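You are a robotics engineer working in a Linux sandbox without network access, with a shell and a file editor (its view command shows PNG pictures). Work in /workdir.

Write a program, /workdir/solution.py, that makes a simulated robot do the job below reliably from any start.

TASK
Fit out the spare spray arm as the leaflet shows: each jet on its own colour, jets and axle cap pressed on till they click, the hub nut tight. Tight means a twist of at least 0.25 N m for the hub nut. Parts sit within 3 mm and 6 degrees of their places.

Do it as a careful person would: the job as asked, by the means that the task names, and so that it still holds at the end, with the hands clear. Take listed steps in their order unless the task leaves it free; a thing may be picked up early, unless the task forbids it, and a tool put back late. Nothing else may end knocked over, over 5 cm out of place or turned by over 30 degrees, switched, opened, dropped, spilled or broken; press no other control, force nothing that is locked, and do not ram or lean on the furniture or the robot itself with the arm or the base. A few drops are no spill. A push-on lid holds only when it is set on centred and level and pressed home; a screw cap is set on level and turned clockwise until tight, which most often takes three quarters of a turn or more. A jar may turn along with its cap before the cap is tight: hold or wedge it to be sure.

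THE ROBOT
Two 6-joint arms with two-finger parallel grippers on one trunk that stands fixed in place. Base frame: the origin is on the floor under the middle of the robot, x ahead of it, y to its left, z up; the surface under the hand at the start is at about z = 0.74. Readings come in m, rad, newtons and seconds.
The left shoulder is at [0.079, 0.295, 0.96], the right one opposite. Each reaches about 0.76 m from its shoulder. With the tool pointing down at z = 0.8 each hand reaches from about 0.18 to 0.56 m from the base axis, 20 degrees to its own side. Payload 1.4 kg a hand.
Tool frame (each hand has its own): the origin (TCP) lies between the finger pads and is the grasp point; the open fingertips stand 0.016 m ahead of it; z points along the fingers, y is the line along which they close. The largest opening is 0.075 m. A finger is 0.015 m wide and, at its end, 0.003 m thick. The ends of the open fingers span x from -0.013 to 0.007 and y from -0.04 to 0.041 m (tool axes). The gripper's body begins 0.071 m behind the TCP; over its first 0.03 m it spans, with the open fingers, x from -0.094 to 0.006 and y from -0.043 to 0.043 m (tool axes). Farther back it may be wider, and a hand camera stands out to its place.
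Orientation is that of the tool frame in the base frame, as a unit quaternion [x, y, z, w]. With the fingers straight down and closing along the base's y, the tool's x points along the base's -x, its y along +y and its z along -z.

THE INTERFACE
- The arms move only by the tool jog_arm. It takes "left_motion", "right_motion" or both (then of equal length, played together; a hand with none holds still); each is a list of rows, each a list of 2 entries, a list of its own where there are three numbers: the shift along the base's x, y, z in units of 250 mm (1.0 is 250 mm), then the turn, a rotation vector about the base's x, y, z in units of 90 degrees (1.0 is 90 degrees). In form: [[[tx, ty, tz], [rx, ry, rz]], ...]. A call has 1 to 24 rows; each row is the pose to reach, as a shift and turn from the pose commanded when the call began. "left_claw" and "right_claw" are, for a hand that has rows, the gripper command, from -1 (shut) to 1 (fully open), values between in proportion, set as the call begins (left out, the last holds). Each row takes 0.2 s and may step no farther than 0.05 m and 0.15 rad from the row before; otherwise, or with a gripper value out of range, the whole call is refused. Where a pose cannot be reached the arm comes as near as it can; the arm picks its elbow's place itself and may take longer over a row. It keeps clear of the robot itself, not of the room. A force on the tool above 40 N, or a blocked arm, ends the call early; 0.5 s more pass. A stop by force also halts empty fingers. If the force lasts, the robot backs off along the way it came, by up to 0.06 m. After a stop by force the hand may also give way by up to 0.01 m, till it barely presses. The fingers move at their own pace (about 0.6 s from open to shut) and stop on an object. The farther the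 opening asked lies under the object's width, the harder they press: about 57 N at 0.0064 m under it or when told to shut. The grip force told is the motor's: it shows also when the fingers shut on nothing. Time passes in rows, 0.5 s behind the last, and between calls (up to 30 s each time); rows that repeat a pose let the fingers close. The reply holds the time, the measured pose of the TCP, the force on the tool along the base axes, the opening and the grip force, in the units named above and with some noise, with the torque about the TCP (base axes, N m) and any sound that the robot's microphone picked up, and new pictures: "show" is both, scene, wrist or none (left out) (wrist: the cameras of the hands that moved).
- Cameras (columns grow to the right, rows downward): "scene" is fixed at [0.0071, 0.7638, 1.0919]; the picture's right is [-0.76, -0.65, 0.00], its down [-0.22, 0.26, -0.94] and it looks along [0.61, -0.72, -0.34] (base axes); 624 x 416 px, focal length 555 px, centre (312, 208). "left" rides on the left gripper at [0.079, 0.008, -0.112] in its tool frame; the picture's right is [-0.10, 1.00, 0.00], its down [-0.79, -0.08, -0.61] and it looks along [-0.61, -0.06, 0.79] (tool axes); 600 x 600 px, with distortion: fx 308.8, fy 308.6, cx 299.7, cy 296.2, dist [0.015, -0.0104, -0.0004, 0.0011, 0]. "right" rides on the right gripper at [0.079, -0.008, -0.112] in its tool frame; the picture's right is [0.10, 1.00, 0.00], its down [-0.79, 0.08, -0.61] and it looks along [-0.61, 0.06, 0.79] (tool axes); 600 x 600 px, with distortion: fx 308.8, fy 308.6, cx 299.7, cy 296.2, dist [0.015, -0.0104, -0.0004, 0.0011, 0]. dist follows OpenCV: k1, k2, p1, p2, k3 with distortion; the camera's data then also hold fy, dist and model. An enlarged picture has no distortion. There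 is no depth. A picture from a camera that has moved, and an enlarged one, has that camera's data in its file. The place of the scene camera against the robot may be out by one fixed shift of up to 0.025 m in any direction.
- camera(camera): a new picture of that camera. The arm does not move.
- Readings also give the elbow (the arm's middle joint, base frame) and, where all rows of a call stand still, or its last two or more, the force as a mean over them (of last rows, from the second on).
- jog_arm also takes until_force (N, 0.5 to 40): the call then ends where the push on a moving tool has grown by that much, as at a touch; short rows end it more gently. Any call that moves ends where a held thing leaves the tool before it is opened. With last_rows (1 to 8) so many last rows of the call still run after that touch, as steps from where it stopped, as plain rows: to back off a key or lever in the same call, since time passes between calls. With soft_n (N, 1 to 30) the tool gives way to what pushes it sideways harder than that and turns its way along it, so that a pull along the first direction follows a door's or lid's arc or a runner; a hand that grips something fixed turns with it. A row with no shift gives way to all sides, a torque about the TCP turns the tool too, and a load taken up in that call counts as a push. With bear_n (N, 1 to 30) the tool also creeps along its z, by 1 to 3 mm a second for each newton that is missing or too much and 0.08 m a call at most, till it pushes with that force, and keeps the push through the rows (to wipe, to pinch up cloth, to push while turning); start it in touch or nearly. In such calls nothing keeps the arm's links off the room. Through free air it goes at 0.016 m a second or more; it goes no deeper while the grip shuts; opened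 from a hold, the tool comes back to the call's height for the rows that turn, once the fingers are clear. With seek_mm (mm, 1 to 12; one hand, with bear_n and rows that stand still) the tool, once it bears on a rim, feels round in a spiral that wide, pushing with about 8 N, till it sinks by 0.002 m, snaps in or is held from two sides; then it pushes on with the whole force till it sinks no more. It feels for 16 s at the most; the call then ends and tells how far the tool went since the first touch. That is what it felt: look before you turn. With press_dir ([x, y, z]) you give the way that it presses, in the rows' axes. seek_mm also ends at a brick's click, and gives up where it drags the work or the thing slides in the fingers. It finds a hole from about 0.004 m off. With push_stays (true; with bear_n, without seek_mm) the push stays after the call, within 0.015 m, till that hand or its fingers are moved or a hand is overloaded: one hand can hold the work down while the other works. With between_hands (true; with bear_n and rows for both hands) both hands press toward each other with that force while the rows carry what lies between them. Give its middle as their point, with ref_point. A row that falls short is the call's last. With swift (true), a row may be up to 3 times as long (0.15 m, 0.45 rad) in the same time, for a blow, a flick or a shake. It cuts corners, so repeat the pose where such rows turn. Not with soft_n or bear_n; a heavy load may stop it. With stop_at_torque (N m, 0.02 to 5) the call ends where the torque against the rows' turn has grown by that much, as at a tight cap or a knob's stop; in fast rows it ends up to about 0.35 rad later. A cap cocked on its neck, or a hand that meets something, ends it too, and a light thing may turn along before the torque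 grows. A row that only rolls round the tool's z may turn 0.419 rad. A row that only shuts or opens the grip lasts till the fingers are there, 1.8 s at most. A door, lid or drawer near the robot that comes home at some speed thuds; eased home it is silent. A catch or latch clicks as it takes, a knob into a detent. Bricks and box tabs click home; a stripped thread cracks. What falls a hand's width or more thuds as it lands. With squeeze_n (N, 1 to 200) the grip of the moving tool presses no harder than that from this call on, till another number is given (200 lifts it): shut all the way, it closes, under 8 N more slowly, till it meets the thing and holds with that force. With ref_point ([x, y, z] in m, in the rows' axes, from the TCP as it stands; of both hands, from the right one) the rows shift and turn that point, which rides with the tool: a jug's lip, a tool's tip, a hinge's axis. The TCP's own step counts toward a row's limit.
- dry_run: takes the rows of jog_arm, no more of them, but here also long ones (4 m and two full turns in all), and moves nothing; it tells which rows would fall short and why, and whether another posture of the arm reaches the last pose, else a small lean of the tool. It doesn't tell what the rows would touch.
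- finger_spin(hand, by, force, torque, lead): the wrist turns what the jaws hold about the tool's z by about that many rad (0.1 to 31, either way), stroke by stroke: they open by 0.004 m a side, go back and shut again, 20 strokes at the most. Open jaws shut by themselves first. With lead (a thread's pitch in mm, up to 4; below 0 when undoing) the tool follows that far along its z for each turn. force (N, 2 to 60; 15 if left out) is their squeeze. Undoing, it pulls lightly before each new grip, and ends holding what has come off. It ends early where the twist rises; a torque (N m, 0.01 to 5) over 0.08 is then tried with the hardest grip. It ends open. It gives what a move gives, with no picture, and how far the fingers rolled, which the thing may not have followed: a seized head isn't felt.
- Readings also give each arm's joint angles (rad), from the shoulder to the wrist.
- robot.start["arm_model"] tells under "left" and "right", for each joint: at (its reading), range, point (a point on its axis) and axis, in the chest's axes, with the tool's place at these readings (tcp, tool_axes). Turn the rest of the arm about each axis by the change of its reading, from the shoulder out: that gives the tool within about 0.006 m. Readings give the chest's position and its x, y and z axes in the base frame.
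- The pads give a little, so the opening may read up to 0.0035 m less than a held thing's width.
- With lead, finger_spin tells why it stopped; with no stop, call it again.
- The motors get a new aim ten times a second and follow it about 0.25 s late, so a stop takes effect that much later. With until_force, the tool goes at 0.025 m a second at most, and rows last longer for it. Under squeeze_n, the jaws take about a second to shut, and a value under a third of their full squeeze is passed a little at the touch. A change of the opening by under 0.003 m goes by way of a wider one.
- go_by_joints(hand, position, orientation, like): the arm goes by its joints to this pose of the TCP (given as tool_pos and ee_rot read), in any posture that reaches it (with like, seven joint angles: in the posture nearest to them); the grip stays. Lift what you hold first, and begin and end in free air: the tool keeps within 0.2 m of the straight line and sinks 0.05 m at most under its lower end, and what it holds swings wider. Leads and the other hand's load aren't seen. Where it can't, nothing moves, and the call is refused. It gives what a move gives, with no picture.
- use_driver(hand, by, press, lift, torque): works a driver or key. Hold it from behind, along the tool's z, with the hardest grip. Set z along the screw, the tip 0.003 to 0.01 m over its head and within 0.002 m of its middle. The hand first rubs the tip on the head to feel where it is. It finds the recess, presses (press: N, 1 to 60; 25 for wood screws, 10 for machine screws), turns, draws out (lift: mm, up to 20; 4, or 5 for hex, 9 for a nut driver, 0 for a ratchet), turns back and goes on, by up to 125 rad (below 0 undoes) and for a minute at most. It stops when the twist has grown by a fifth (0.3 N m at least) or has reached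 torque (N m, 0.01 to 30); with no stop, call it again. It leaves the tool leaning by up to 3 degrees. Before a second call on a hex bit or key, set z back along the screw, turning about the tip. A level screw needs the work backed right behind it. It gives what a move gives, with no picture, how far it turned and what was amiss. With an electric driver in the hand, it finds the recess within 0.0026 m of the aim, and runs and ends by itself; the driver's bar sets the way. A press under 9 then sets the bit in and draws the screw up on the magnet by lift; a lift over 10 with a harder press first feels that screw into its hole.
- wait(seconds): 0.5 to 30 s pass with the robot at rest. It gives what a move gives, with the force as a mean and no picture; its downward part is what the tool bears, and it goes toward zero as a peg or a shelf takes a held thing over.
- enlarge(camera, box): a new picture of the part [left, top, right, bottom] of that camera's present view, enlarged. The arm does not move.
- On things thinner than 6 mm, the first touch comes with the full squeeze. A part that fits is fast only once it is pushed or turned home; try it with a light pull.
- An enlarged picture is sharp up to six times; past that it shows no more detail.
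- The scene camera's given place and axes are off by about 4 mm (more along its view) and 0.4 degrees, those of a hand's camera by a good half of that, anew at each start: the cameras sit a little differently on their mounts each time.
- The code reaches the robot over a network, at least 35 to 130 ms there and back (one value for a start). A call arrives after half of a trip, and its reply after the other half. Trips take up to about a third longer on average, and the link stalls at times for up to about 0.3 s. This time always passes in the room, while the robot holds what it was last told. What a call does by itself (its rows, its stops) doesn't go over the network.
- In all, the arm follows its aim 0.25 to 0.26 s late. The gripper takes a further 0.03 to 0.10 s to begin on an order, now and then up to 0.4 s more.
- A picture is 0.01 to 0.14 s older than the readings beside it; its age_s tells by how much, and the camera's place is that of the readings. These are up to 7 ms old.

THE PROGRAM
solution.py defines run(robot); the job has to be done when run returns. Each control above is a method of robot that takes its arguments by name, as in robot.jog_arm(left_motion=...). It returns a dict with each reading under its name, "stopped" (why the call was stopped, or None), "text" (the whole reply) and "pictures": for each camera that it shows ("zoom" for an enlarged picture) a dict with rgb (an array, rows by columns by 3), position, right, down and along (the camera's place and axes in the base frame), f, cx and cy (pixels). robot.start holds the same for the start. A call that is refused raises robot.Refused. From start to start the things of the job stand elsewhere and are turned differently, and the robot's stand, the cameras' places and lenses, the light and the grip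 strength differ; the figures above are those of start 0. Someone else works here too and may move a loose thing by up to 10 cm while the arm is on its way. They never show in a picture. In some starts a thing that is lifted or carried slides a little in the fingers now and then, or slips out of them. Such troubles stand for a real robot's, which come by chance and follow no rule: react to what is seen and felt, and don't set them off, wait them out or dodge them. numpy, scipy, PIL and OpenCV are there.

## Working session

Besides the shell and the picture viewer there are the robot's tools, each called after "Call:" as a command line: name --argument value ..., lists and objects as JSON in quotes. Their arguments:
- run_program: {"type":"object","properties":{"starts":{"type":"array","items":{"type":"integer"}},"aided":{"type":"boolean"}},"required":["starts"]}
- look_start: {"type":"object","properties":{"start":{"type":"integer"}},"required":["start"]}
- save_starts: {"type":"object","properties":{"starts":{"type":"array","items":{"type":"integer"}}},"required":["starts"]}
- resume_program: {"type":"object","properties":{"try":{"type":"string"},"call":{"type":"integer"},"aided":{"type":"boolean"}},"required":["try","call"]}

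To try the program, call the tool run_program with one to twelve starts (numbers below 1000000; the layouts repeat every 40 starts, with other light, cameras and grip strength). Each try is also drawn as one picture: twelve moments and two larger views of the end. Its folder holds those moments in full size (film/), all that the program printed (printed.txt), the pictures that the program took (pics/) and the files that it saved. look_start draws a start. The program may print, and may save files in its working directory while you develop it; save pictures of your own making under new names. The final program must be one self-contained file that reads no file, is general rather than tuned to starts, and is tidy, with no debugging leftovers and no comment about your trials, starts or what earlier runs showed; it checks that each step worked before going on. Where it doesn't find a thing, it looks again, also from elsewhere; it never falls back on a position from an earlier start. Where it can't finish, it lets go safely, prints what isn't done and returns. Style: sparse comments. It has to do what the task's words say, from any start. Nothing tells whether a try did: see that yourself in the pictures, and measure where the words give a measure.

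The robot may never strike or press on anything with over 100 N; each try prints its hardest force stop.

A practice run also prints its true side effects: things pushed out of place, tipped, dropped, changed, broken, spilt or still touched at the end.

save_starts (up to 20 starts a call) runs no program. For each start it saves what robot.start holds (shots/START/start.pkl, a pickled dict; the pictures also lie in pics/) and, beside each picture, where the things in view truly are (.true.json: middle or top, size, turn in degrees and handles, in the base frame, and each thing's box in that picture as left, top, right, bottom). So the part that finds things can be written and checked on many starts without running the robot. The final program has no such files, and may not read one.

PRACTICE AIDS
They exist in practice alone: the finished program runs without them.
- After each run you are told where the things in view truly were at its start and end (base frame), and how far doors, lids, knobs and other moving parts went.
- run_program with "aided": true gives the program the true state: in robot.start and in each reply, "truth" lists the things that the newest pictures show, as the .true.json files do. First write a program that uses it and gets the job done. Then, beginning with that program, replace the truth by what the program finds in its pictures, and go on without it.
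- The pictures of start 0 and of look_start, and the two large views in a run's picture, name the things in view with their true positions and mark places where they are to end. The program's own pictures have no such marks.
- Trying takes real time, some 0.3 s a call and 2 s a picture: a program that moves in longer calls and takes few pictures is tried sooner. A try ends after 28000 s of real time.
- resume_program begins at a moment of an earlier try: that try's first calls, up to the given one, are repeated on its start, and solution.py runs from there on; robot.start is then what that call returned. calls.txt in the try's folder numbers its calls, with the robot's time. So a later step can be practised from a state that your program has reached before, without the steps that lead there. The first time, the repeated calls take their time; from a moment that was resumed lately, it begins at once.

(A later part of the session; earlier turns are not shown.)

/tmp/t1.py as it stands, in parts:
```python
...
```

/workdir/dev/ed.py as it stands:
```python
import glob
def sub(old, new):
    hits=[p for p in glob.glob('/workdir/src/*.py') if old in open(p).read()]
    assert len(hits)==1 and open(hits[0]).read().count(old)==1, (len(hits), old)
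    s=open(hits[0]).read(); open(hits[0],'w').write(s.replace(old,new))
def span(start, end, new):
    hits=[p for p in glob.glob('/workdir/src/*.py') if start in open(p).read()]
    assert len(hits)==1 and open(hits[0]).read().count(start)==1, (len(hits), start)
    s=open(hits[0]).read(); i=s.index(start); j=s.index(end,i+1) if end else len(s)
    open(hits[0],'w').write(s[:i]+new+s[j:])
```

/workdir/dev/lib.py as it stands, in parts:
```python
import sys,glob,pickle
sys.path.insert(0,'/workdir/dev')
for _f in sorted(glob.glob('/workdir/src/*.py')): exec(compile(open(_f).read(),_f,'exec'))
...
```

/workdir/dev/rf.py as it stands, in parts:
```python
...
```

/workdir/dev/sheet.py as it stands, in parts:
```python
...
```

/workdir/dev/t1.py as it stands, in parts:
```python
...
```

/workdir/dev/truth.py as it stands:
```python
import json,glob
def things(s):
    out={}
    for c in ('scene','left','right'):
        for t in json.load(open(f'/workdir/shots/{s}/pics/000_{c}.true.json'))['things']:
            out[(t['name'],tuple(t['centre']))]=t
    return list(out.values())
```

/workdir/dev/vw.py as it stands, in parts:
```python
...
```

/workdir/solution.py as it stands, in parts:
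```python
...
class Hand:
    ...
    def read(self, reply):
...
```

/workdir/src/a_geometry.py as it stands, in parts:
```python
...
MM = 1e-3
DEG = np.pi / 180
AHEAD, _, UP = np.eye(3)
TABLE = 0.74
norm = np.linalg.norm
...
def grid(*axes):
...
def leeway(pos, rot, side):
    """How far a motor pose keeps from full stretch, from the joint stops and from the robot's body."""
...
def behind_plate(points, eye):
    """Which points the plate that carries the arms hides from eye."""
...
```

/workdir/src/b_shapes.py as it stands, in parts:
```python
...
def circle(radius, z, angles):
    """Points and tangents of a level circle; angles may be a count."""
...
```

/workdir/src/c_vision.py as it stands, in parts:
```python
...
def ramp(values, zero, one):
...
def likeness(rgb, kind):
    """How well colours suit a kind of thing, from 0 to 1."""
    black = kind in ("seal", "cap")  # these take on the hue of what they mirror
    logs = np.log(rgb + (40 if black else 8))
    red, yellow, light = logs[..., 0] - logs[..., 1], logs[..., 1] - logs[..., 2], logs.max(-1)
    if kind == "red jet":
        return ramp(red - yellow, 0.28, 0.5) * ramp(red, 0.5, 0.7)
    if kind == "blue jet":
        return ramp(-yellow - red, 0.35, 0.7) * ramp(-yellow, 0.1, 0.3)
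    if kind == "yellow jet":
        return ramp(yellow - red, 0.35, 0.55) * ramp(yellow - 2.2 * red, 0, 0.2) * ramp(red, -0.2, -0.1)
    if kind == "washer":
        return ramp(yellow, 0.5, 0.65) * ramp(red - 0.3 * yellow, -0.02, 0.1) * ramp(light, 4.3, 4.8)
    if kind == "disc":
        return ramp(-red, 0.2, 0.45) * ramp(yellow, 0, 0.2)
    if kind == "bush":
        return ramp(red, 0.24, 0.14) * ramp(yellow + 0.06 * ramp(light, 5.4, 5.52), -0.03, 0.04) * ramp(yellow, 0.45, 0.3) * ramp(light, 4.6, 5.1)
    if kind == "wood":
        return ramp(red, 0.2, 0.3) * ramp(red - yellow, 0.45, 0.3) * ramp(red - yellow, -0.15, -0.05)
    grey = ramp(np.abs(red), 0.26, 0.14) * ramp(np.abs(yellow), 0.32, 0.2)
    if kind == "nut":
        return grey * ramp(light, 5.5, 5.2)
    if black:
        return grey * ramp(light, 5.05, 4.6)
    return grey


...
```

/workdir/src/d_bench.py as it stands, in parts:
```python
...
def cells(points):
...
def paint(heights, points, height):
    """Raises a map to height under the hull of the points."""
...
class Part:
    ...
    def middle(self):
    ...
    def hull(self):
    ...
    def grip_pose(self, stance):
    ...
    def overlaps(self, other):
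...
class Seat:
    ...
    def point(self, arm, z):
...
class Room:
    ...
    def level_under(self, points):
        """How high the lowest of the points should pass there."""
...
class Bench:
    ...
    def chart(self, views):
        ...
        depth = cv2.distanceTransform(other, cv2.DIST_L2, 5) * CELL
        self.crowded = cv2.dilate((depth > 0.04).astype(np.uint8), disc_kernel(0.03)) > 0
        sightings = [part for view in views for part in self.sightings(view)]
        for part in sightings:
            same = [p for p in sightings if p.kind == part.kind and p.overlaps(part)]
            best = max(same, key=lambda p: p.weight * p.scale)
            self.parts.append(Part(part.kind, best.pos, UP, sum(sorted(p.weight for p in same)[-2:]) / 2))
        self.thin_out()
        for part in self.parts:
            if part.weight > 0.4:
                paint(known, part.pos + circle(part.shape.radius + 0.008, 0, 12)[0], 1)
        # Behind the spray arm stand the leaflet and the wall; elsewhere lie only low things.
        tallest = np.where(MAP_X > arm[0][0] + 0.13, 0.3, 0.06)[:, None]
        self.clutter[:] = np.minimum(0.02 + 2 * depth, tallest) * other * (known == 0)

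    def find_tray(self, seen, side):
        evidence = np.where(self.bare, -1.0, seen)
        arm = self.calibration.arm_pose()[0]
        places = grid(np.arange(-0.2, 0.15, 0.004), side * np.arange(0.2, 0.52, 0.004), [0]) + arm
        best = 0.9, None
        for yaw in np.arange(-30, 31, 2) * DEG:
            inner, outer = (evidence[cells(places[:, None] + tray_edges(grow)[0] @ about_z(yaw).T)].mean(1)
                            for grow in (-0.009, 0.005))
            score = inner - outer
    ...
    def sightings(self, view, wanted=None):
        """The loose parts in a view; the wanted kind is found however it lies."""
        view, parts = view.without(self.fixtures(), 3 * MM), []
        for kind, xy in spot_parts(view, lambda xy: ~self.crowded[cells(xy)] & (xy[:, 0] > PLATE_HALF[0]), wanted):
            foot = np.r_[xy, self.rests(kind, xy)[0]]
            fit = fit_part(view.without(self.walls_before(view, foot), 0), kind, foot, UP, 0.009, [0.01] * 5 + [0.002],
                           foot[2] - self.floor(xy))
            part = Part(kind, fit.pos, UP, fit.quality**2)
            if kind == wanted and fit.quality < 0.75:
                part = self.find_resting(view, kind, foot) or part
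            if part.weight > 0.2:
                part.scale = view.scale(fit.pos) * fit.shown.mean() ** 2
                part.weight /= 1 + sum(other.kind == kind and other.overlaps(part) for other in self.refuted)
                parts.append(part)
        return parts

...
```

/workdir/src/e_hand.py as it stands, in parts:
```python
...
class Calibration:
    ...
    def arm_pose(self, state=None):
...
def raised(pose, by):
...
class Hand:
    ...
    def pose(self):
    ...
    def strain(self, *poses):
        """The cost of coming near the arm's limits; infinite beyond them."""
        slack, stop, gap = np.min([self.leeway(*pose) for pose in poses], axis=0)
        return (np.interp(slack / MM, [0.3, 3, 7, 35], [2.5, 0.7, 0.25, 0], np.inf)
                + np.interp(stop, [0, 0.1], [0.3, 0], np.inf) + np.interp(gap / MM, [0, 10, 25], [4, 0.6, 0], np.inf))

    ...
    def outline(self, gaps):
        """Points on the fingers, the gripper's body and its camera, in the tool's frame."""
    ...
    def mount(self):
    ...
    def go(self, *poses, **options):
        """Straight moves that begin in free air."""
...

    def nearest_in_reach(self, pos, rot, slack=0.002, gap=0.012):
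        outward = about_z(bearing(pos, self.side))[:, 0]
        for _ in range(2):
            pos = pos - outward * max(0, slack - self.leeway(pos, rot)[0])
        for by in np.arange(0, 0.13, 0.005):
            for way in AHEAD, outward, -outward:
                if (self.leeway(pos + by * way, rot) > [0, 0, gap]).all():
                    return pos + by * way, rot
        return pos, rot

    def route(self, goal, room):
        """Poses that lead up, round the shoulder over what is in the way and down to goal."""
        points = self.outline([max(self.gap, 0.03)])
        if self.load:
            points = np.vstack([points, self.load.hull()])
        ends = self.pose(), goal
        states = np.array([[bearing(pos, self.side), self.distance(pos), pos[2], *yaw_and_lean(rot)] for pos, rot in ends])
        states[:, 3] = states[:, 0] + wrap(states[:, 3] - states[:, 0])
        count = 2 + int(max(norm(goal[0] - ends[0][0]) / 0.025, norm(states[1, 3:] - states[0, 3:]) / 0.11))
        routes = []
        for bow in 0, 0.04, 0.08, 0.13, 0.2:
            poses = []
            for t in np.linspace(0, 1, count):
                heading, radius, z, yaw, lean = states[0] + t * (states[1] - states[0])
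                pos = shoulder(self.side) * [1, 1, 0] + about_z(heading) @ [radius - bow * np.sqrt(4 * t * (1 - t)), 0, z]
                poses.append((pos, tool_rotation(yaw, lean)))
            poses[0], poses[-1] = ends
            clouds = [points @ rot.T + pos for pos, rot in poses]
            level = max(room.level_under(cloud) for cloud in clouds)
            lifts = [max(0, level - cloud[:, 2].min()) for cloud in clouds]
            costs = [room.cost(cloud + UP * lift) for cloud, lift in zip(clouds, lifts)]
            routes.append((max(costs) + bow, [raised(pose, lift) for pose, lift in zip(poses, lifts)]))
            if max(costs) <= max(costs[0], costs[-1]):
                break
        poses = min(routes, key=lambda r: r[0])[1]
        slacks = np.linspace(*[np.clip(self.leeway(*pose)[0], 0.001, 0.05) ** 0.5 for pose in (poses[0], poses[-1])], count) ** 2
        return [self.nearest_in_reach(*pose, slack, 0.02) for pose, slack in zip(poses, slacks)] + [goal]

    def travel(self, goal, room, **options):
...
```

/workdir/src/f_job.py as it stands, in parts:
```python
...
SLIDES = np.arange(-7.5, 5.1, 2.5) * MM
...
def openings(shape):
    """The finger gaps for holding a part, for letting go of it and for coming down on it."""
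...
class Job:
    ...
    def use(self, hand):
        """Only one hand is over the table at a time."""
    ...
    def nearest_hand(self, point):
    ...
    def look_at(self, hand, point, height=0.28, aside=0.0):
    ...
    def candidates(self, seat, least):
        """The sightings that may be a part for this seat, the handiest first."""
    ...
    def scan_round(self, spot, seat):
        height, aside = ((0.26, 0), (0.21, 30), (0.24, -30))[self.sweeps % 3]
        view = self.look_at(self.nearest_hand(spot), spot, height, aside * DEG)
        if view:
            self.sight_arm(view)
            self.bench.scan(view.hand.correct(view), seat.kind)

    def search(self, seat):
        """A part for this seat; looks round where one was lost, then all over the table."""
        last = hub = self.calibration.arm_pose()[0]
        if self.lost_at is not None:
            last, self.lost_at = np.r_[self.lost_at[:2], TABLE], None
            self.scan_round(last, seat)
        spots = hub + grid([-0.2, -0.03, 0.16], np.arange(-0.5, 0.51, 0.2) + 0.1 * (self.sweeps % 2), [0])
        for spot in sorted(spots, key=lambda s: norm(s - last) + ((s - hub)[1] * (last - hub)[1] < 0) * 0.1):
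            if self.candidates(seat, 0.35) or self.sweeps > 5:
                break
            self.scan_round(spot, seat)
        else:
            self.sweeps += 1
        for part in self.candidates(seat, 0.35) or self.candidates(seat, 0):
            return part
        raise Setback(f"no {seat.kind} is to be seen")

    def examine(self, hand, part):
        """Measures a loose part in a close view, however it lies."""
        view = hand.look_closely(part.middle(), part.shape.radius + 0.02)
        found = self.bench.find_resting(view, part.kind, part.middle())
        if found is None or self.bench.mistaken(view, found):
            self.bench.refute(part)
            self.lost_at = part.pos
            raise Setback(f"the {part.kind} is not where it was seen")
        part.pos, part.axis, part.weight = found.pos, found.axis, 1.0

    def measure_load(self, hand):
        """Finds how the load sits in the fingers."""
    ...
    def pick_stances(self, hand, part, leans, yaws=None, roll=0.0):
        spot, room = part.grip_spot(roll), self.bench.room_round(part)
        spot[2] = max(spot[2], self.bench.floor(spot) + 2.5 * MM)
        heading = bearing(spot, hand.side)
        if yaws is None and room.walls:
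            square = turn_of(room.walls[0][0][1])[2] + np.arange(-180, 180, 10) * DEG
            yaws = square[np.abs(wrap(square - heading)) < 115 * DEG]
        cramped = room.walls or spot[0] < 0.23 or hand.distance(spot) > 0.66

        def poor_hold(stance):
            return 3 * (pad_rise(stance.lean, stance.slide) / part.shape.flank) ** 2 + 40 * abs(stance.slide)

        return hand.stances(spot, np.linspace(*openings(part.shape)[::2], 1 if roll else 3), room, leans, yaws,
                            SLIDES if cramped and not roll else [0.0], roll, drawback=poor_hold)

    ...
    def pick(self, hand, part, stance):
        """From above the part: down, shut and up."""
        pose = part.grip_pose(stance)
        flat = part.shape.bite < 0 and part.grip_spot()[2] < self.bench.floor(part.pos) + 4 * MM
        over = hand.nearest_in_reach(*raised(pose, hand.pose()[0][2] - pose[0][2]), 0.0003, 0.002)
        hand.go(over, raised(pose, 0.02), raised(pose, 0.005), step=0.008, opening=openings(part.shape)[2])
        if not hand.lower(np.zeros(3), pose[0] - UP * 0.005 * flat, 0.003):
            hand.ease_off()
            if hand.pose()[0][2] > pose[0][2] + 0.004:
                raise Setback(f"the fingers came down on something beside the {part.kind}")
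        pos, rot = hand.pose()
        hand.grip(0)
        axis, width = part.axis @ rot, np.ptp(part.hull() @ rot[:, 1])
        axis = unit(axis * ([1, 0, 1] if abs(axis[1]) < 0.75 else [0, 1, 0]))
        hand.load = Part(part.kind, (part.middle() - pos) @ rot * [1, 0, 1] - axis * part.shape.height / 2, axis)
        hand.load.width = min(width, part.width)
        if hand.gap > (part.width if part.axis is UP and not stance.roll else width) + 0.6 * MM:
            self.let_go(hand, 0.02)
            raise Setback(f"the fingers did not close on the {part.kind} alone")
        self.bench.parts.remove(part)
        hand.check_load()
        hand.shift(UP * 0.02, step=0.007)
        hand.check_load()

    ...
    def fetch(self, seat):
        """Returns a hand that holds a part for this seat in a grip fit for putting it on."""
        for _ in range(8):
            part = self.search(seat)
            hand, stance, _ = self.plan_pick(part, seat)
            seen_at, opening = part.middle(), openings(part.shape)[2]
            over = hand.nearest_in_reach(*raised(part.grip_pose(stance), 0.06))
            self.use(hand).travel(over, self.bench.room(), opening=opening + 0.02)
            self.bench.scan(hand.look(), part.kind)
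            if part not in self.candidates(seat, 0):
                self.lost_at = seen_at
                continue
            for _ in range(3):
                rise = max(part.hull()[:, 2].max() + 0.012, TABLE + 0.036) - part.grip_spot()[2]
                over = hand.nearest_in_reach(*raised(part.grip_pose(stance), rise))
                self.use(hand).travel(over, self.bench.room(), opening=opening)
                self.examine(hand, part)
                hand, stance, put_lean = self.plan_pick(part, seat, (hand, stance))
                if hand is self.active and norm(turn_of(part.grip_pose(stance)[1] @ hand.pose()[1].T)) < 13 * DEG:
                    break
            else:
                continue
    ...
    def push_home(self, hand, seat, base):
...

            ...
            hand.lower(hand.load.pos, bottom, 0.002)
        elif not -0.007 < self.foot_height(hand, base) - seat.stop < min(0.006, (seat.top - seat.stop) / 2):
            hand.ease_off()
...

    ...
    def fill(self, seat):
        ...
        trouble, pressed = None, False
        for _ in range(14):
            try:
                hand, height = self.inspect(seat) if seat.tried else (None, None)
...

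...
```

View /tmp/s.png

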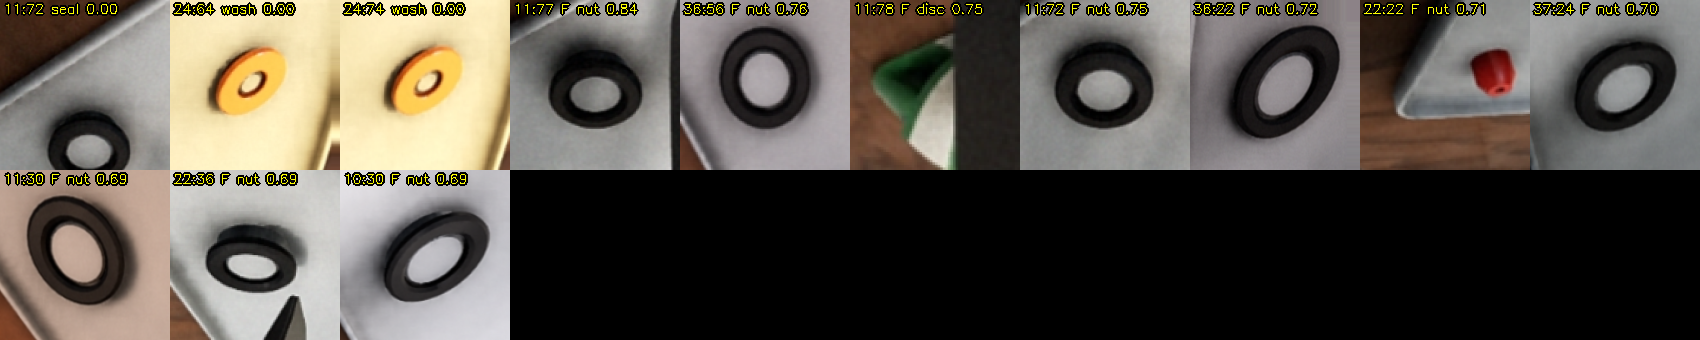

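```bash
cd /workdir/dev; export OMP_NUM_THREADS=1 OPENBLAS_NUM_THREADS=1
cat > /tmp/e1.py <<'EOF'
import sys; sys.path.insert(0,'/workdir/dev')
from ed import *
sub('''    if kind == "red jet":
        return ramp(red - yellow''','''    glare = ramp(light, 5.42, 5.54)
    if kind == "red jet":
        return ramp(red - yellow''')
sub('ramp(yellow + 0.06 * ramp(light, 5.4, 5.52), -0.03, 0.04)','ramp(yellow + 0.06 * glare, -0.03, 0.04)')
sub('ramp(red - 0.3 * yellow, -0.02, 0.1)','ramp(red - 0.3 * yellow + 0.15 * glare, -0.02, 0.1)')
# stretch
sub('np.interp(slack / MM, [0.3, 3, 7, 35], [2.5, 0.7, 0.25, 0], np.inf)','np.interp(slack / MM, [0.3, 3, 7, 15, 35], [3, 1.5, 0.6, 0.2, 0], np.inf)')
sub('def nearest_in_reach(self, pos, rot, slack=0.002, gap=0.012):','def nearest_in_reach(self, pos, rot, slack=0.012, gap=0.012):')
sub('''        slacks = np.linspace(*[np.clip(self.leeway(*pose)[0], 0.001, 0.05) ** 0.5 for pose in (poses[0], poses[-1])], count) ** 2
''','''        slacks = [max(self.leeway(*poses[i])[0], min(self.leeway(*ends[i])[0], 0.015)) for i in (0, -1)]
        slacks = np.linspace(*np.clip(slacks, 0.001, 0.05) ** 0.5, count) ** 2
''')
sub('''        over = hand.nearest_in_reach(*raised(pose, hand.pose()[0][2] - pose[0][2]), 0.0003, 0.002)
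        hand.go(over, raised(pose, 0.02), raised(pose, 0.005), step=0.008, opening=openings(part.shape)[2])
''','''        slack = min(hand.leeway(*raised(pose, 0.02))[0], 0.012)
        over = hand.nearest_in_reach(*raised(pose, hand.pose()[0][2] - pose[0][2]), slack, 0.002)
        hand.go(over, raised(pose, 0.02), raised(pose, 0.005), step=0.008, opening=openings(part.shape)[1 if stance.roll else 2])
''')
sub('< min(0.006, (seat.top - seat.stop) / 2):','< min(0.011, (seat.top - seat.stop) / 2):')
sub('SLIDES if cramped and not roll else [0.0], roll,','[1.5 * MM] if roll else SLIDES if cramped else [0.0], roll,')
# hover
sub('''    def examine(self, hand, part):
''','''    def hover_over(self, hand, part, stance, rise, opening):
        """Comes over a loose part so that the camera sees it past the robot's own plate."""
        room = self.bench.room()
        pos, rot = hand.nearest_in_reach(*raised(part.grip_pose(stance), rise))
        points = hand.outline([opening]) @ rot.T
        for _ in range(16):
            if behind_plate(part.hull(), pos + rot @ hand.mount()[0]).any():
                pos = pos + 0.005 * AHEAD
                pos[2] = max(pos[2], room.level_under(points + pos) - points[:, 2].min())
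        self.use(hand).travel((pos, rot), room, opening=opening)

    def examine(self, hand, part):
''')
sub('''            over = hand.nearest_in_reach(*raised(part.grip_pose(stance), 0.06))
            self.use(hand).travel(over, self.bench.room(), opening=opening + 0.02)
''','''            self.hover_over(hand, part, stance, 0.06, opening + 0.02)
''')
sub('''                over = hand.nearest_in_reach(*raised(part.grip_pose(stance), rise))
                self.use(hand).travel(over, self.bench.room(), opening=opening)
''','''                self.hover_over(hand, part, stance, rise, opening)
''')
sub('''        part.pos, part.axis, part.weight = found.pos, found.axis, 1.0
''','''        part.pos, part.axis, part.weight = found.pos, found.axis, 1.0
        self.bench.clear_under(part)
''')
sub('''        for part in self.parts:
            if part.weight > 0.4:
                paint(known, part.pos + circle(part.shape.radius + 0.008, 0, 12)[0], 1)
        # Behind''','''        # Behind''')
sub('''tallest) * other * (known == 0)
''','''tallest) * other
        for part in self.parts:
            if part.weight > 0.45:
                self.clear_under(part)

    def clear_under(self, part):
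        own = 0 * self.clutter
        paint(own, part.middle() + circle(part.shape.radius + 0.008, 0, 12)[0], 1)
        self.clutter *= 1 - own
''')
sub('''                part.weight /= 1 + sum(other.kind == kind and other.overlaps(part) for other in self.refuted)
''','''                part.weight /= (1 + 0.6 * (self.clutter[cells(part.middle())] > 0)
                                + sum(other.kind == kind and other.overlaps(part) for other in self.refuted))
''')
span('''        """A part for this seat; looks round''','''            if self.candidates(seat, 0.35) or self.sweeps''','''        """A part for this seat; looks round where one was lost or glimpsed, then all over the table."""
        arm = self.calibration.arm_pose()
        last = seat.point(arm, 0)
        if self.lost_at is not None:
            last, self.lost_at = self.lost_at, None
            self.scan_round(last, seat)
        spots = sorted(arm[0] + grid([-0.2, -0.03, 0.16], np.arange(-0.5, 0.51, 0.2) + 0.1 * (self.sweeps % 2), [0]),
                       key=lambda spot: norm(spot - last) + 0.3 * (self.nearest_hand(spot) is not self.nearest_hand(last)))
        for spot in [part.pos for part in self.candidates(seat, 0)] + spots:
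''')
sub('view = self.look_at(self.nearest_hand(spot), spot, height, aside * DEG)','view = self.look_at(self.nearest_hand(spot), np.r_[spot[:2], TABLE], height, aside * DEG)')
sub('''        for _ in range(14):
            try:''','''        for _ in range(24):
            try:''')
EOF
python3 /tmp/e1.py; cat plan.py | head -70
```

```text
# kinematic dry run of the whole job with the truth for eyes: python3 plan.py starts [-v]
from lib import *
import multiprocessing, time, traceback
K={v:k for k,v in NAME.items()}
def st(s): return '(y%d l%d s%.1f r%d)'%(s.yaw/DEG,s.lean/DEG,s.slide*1e3,s.roll/DEG)
class Fake:
    class Refused(Exception): pass
    def __init__(s,n):
        s.start=pickle.load(open(f'/workdir/shots/{n%40}/start.pkl','rb')); s.now=dict(s.start); s.t=0; s.calls=0; s.log=[]; s.where=''
    def jog_arm(s,**k):
        for h in s.job.hands:
            if h.name+'_motion' not in k: continue
            s.now['text']=''; last=h.command; s.calls+=1; s.t+=.6
            if h.name+'_claw' in k: s.now[h.name+'_finger_gap']=(k[h.name+'_claw']+1)*.0375 or s.width-.0015
            room=s.room; pts=h.outline([s.now[h.name+'_finger_gap']]); worst=0
            for t,r in k[h.name+'_motion']:
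                p,R=h.command[0]+np.array(t)*.25,turn(np.array(r)*np.pi/2)@h.command[1]; s.t+=.2
                if norm(p-last[0])>.05 or norm(turn_of(R@last[1].T))>.15: s.log.append('REFUSED '+s.where)
                L=leeway(p,R,h.side)
                if (L<[-.0015,-.03,-.003]).any(): s.log.append('LIMIT %s %s slack%.1f stop%.2f gap%.1f'%(h.name[0],s.where,L[0]*1e3,L[1],L[2]*1e3))
                last=p,R; P,Q=true_pose(p,R,h.side,s.job.calibration.errors(h.side)); c=pts@Q.T+P
                if room is not None:
                    d=TABLE+room[cells(c)]-c[:,2]
                    if d.max()>worst: worst=d.max(); at=mm(pts[d.argmax()]),mm(c[d.argmax()])
            if worst>.001: s.log.append('HIT %s %s %.1f %s'%(h.name[0],s.where,worst*1e3,at))
            s.now[h.name+'_tool_pos']=p; s.now[h.name+'_ee_rot']=Rotation.from_matrix(R).as_quat(); s.now[h.name+'_contact_force']=[0,0,0]
        return dict(s.now,stopped=None)
def lower(self,point,goal,step,force=7,until=None):
    pos,rot=self.pose(); low=(np.vstack([self.outline([.02])]+([self.load.hull()] if self.load else []))@rot.T+pos)[:,2].min()
    miss=goal-self.at(point); miss[2]=max(miss[2],TABLE+.0002-low); self.go((pos+miss,rot)); return True
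Hand.lower=lower; Hand.look=lambda s:s.wide; Bench.scan=lambda *a:None
class J(Job):
    def examine(s,h,p): pass
    def measure_load(s,h): pass
    def sight_arm(s,v,expected=True): return s.calibration.arm_pose()
    def height_on(s,h,seat,arm): return seat.foot
    def stroke(s,hand,centre,home,angle,twist):
        Job.stroke(s,hand,centre,home,angle,twist); return 1
    def push_home(s,hand,seat,base):
        s.R.room=None; hand.lower(hand.load.pos,base+UP*seat.stop,0); s.let_go(hand,seat.top-seat.stop+.025); seat.filled=True; seat.clicked=seat.clicks; return True
    def inspect(s,seat):
        p=seat.point(s.calibration.arm_pose(),0); h=s.nearest_hand(p); room=s.bench.room()
        n=[h.vantage(p,.21,room,a*DEG) is not None for a in (0,30,-30)]
        if not n[0]: s.R.log.append('NOVANTAGE %s %s'%(seat.kind,n))
        return s.active,seat.stop
    def pick(s,hand,part,stance):
        s.R.width=min(part.width,np.ptp(part.hull()@part.grip_pose(stance)[1][:,1])); s.R.where='pick '+part.kind; s.R.room=s.bench.heights(part)
        pose=part.grip_pose(stance); room=s.bench.room_round(part)
        c=room.cost(hand.outline(np.linspace(*openings(part.shape)[::2],1 if stance.roll else 3))@pose[1].T+pose[0]); L=hand.leeway(*pose)
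        if c>1 or hand.strain(pose)>.6 or stance.roll or part.axis is not UP or V: s.R.log.append('pick %s %s r%.3f %s room%.1f slack%.1f gap%.0f rise%.1f'%(part.kind,hand.name[0],hand.distance(part.pos),st(stance),c,L[0]*1e3,L[2]*1e3,pad_rise(stance.lean,stance.slide)*1e3))
        Job.pick(s,hand,part,stance); s.R.where='carry '+part.kind
    def set_down(s,hand,taker,lean=None):
        s.R.where='set_down'; p=Job.set_down(s,hand,taker,lean); s.R.log.append('setdown %s %s l%d ax%s'%(p.kind,mm(p.pos[:2]),(lean or 0)/DEG,p.axis)); s.R.where='after set_down'; return p
    def fetch(s,seat):
        s.R.where='fetch '+seat.kind; s.R.room=s.bench.heights(); return Job.fetch(s,seat)
    def take_hold(s,hand,part,stance):
        s.R.width=part.width; s.R.room=None; s.R.where='nut'; return Job.take_hold(s,hand,part,stance)
    def plan_strokes(s,*a):
        r=Job.plan_strokes(s,*a)
        if r[1]-r[2]<1.2 or r[0]>.4 or V: s.R.log.append('strokes l%d %d..%d'%tuple(np.array(r)/DEG))
        return r
    def free_hands(s):
        s.R.log.append('SETBACK %s %s'%(s.R.where,sys.exc_info()[1])); raise RuntimeError
def make(n):
    R=Fake(n); j=R.job=J(R); j.R=R; R.room=None; T=things(n%40); rng=np.random.default_rng(n); B=j.bench
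    a=[t for t in T if t['name']=='spare spray arm'][0]; j.calibration.state[30:]=*a['centre'][:2],(a['yaw']+90)*DEG
    j.calibration.state[:30]+=np.r_[ERROR_SPREAD,ERROR_SPREAD]*rng.standard_normal(30).clip(-1.6,1.6)*.8
    hub,rot=j.calibration.arm_pose()
    for sd in 1,-1:
        t=[t for t in T if 'tray' in t['name'] and (t['centre'][1]-hub[1])*sd>0]
```

```bash
cd /workdir/dev; export OMP_NUM_THREADS=1 OPENBLAS_NUM_THREADS=1; time python3 plan.py "[48,51,59,73,76,77,65,49,62,41,105,89]" 2>&1 | cut -c1-170 | head -90
```

```text
48 t290 cpu49
   pick red jet r r0.497 (y-9 l0 s0.0 r0) room0.0 slack22.7 gap12 rise0.0
51 t387 cpu37
   setdown red jet [289.   3.] l14 ax[0. 0. 1.]
59 t336 cpu43
73 t353 cpu39
   pick blue jet l r0.145 (y-10 l-5 s2.5 r0) room0.0 slack333.0 gap10 rise0.9
   setdown red jet [283. -12.] l10 ax[0. 0. 1.]
76 t357 cpu50
   pick blue jet r r0.479 (y-40 l14 s-7.5 r0) room29.4 slack84.5 gap217 rise4.2
   HIT r pick blue jet 3.0 (array([  6.4, -17. ,  15.9]), array([ 474. , -508.4,  752. ]))
   setdown red jet [283.  -2.] l-10 ax[0. 0. 1.]
77 t331 cpu38
   setdown red jet [289.   3.] l48 ax[0. 0. 1.]
65 t427 cpu29
   pick blue jet l r0.714 (y-44 l59 s1.5 r33) room0.1 slack8.4 gap431 rise2.0
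   setdown blue jet [414.6  -2.8] l52 ax[0. 0. 1.]
   setdown red jet [415.  -3.] l48 ax[0. 0. 1.]
   pick bush l r0.655 (y-20 l40 s0.0 r0) room0.0 slack6.8 gap346 rise2.1
49 t395 cpu29
   setdown blue jet [385. -81.] l10 ax[0. 0. 1.]
   setdown blue jet [ 405. -141.] l53 ax[0. 0. 1.]
   setdown red jet [ 405. -141.] l45 ax[0. 0. 1.]
62 t432 cpu36
   pick blue jet l r0.395 (y-90 l29 s5.0 r0) room3.0 slack141.7 gap215 rise8.8
   HIT l pick blue jet 5.5 (array([ 6.4, 17.5, 13. ]), array([468.5, 245.3, 749.5]))
   pick yellow jet r r0.701 (y-20 l56 s1.5 r-25) room0.0 slack4.6 gap415 rise2.3
   setdown yellow jet [ 414.7 -163. ] l52 ax[0. 0. 1.]
   pick red jet l r0.599 (y0 l35 s-7.5 r0) room4.8 slack46.9 gap298 rise7.4
   HIT l pick red jet 4.0 (array([-0.6, 17. , 15.9]), array([633.3, 153. , 751. ]))
   setdown red jet [415. -13.] l35 ax[0. 0. 1.]
   setdown seal [415. -13.] l5 ax[0. 0. 1.]
   pick seal r r0.457 (y28 l10 s0.0 r0) room4.0 slack66.8 gap165 rise1.3
   setdown cap [ 415. -163.] l53 ax[0. 0. 1.]
41 t343 cpu28
   setdown blue jet [ 405. -142.] l51 ax[0. 0. 1.]
105 t437 cpu36
   pick blue jet l r0.714 (y-44 l58 s1.5 r25) room0.1 slack4.1 gap441 rise2.2
   setdown blue jet [414.6  -2.8] l52 ax[0. 0. 1.]
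   setdown red jet [415.  -3.] l45 ax[0. 0. 1.]
89 t397 cpu36
   setdown blue jet [385. -81.] l10 ax[0. 0. 1.]
   setdown blue jet [ 405. -141.] l53 ax[0. 0. 1.]
   setdown red jet [ 405. -141.] l45 ax[0. 0. 1.]
real	3m49.946s
user	7m18.891s
sys	0m12.602s
```

```bash
cd /workdir/dev; export OMP_NUM_THREADS=1 OPENBLAS_NUM_THREADS=1; tail -n +70 plan.py | head -12; python3 -c "
from lib import *
for n in 36,22: print(n,[(t['name'],t['centre']) for t in things(n) if 'tray' in t['name']])"
```

```text
        t=[t for t in T if 'tray' in t['name'] and (t['centre'][1]-hub[1])*sd>0]
        B.trays.append((np.r_[t[0]['centre'][:2],TABLE],about_z((t[0]['yaw']+90)*DEG)) if t else (hub+[-.0255,.335*sd,0],np.eye(3)))
    for t in T:
        if t['name'] in K:
            k=K[t['name']]; ax=UP if t['tilt']<8 else about_z(rng.uniform(0,6.3))@[np.sin(t['tilt']*DEG),0,np.cos(t['tilt']*DEG)]
            p=Part(k,np.array(t['centre'])-ax*SHAPES[k].height/2,ax); p.pos[2]+=t['foot_top_z'][0]-p.hull()[:,2].min(); B.parts.append(p)
        elif 'corners' in t: paint(B.clutter,np.array(t['corners']),.04)
        elif 'tray' not in t['name'] and t is not a and 'size' in t and t['size'][0]<.5:
            paint(B.clutter,grid([-.5,.5],[-.5,.5],[0])*t['size']@about_z(t.get('yaw',0)*DEG).T+t['centre'],t['foot_top_z'][1]-TABLE)
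    for p in B.parts: B.clutter[cells(p.pos+grid(*[np.arange(-.03,.03,.001)]*2,[0]))]=0
    B.clutter[MAP_X>hub[0]+.29]=.3; B.bare=(B.heights()==0)&(MAP_X>.2)[:,None]
    return R,j
36 [('grey narrow tray', [0.348, 0.243, 0.747])]
22 [('beige narrow tray', [0.495, -0.5, 0.747])]
```

```bash
cd /workdir; cat src/*.py dev/dbg.py > solution.py; rm -rf src_024; cp -r src src_024; python3 -c "import ast;ast.parse(open('solution.py').read())"
```

```text
(no output)
```

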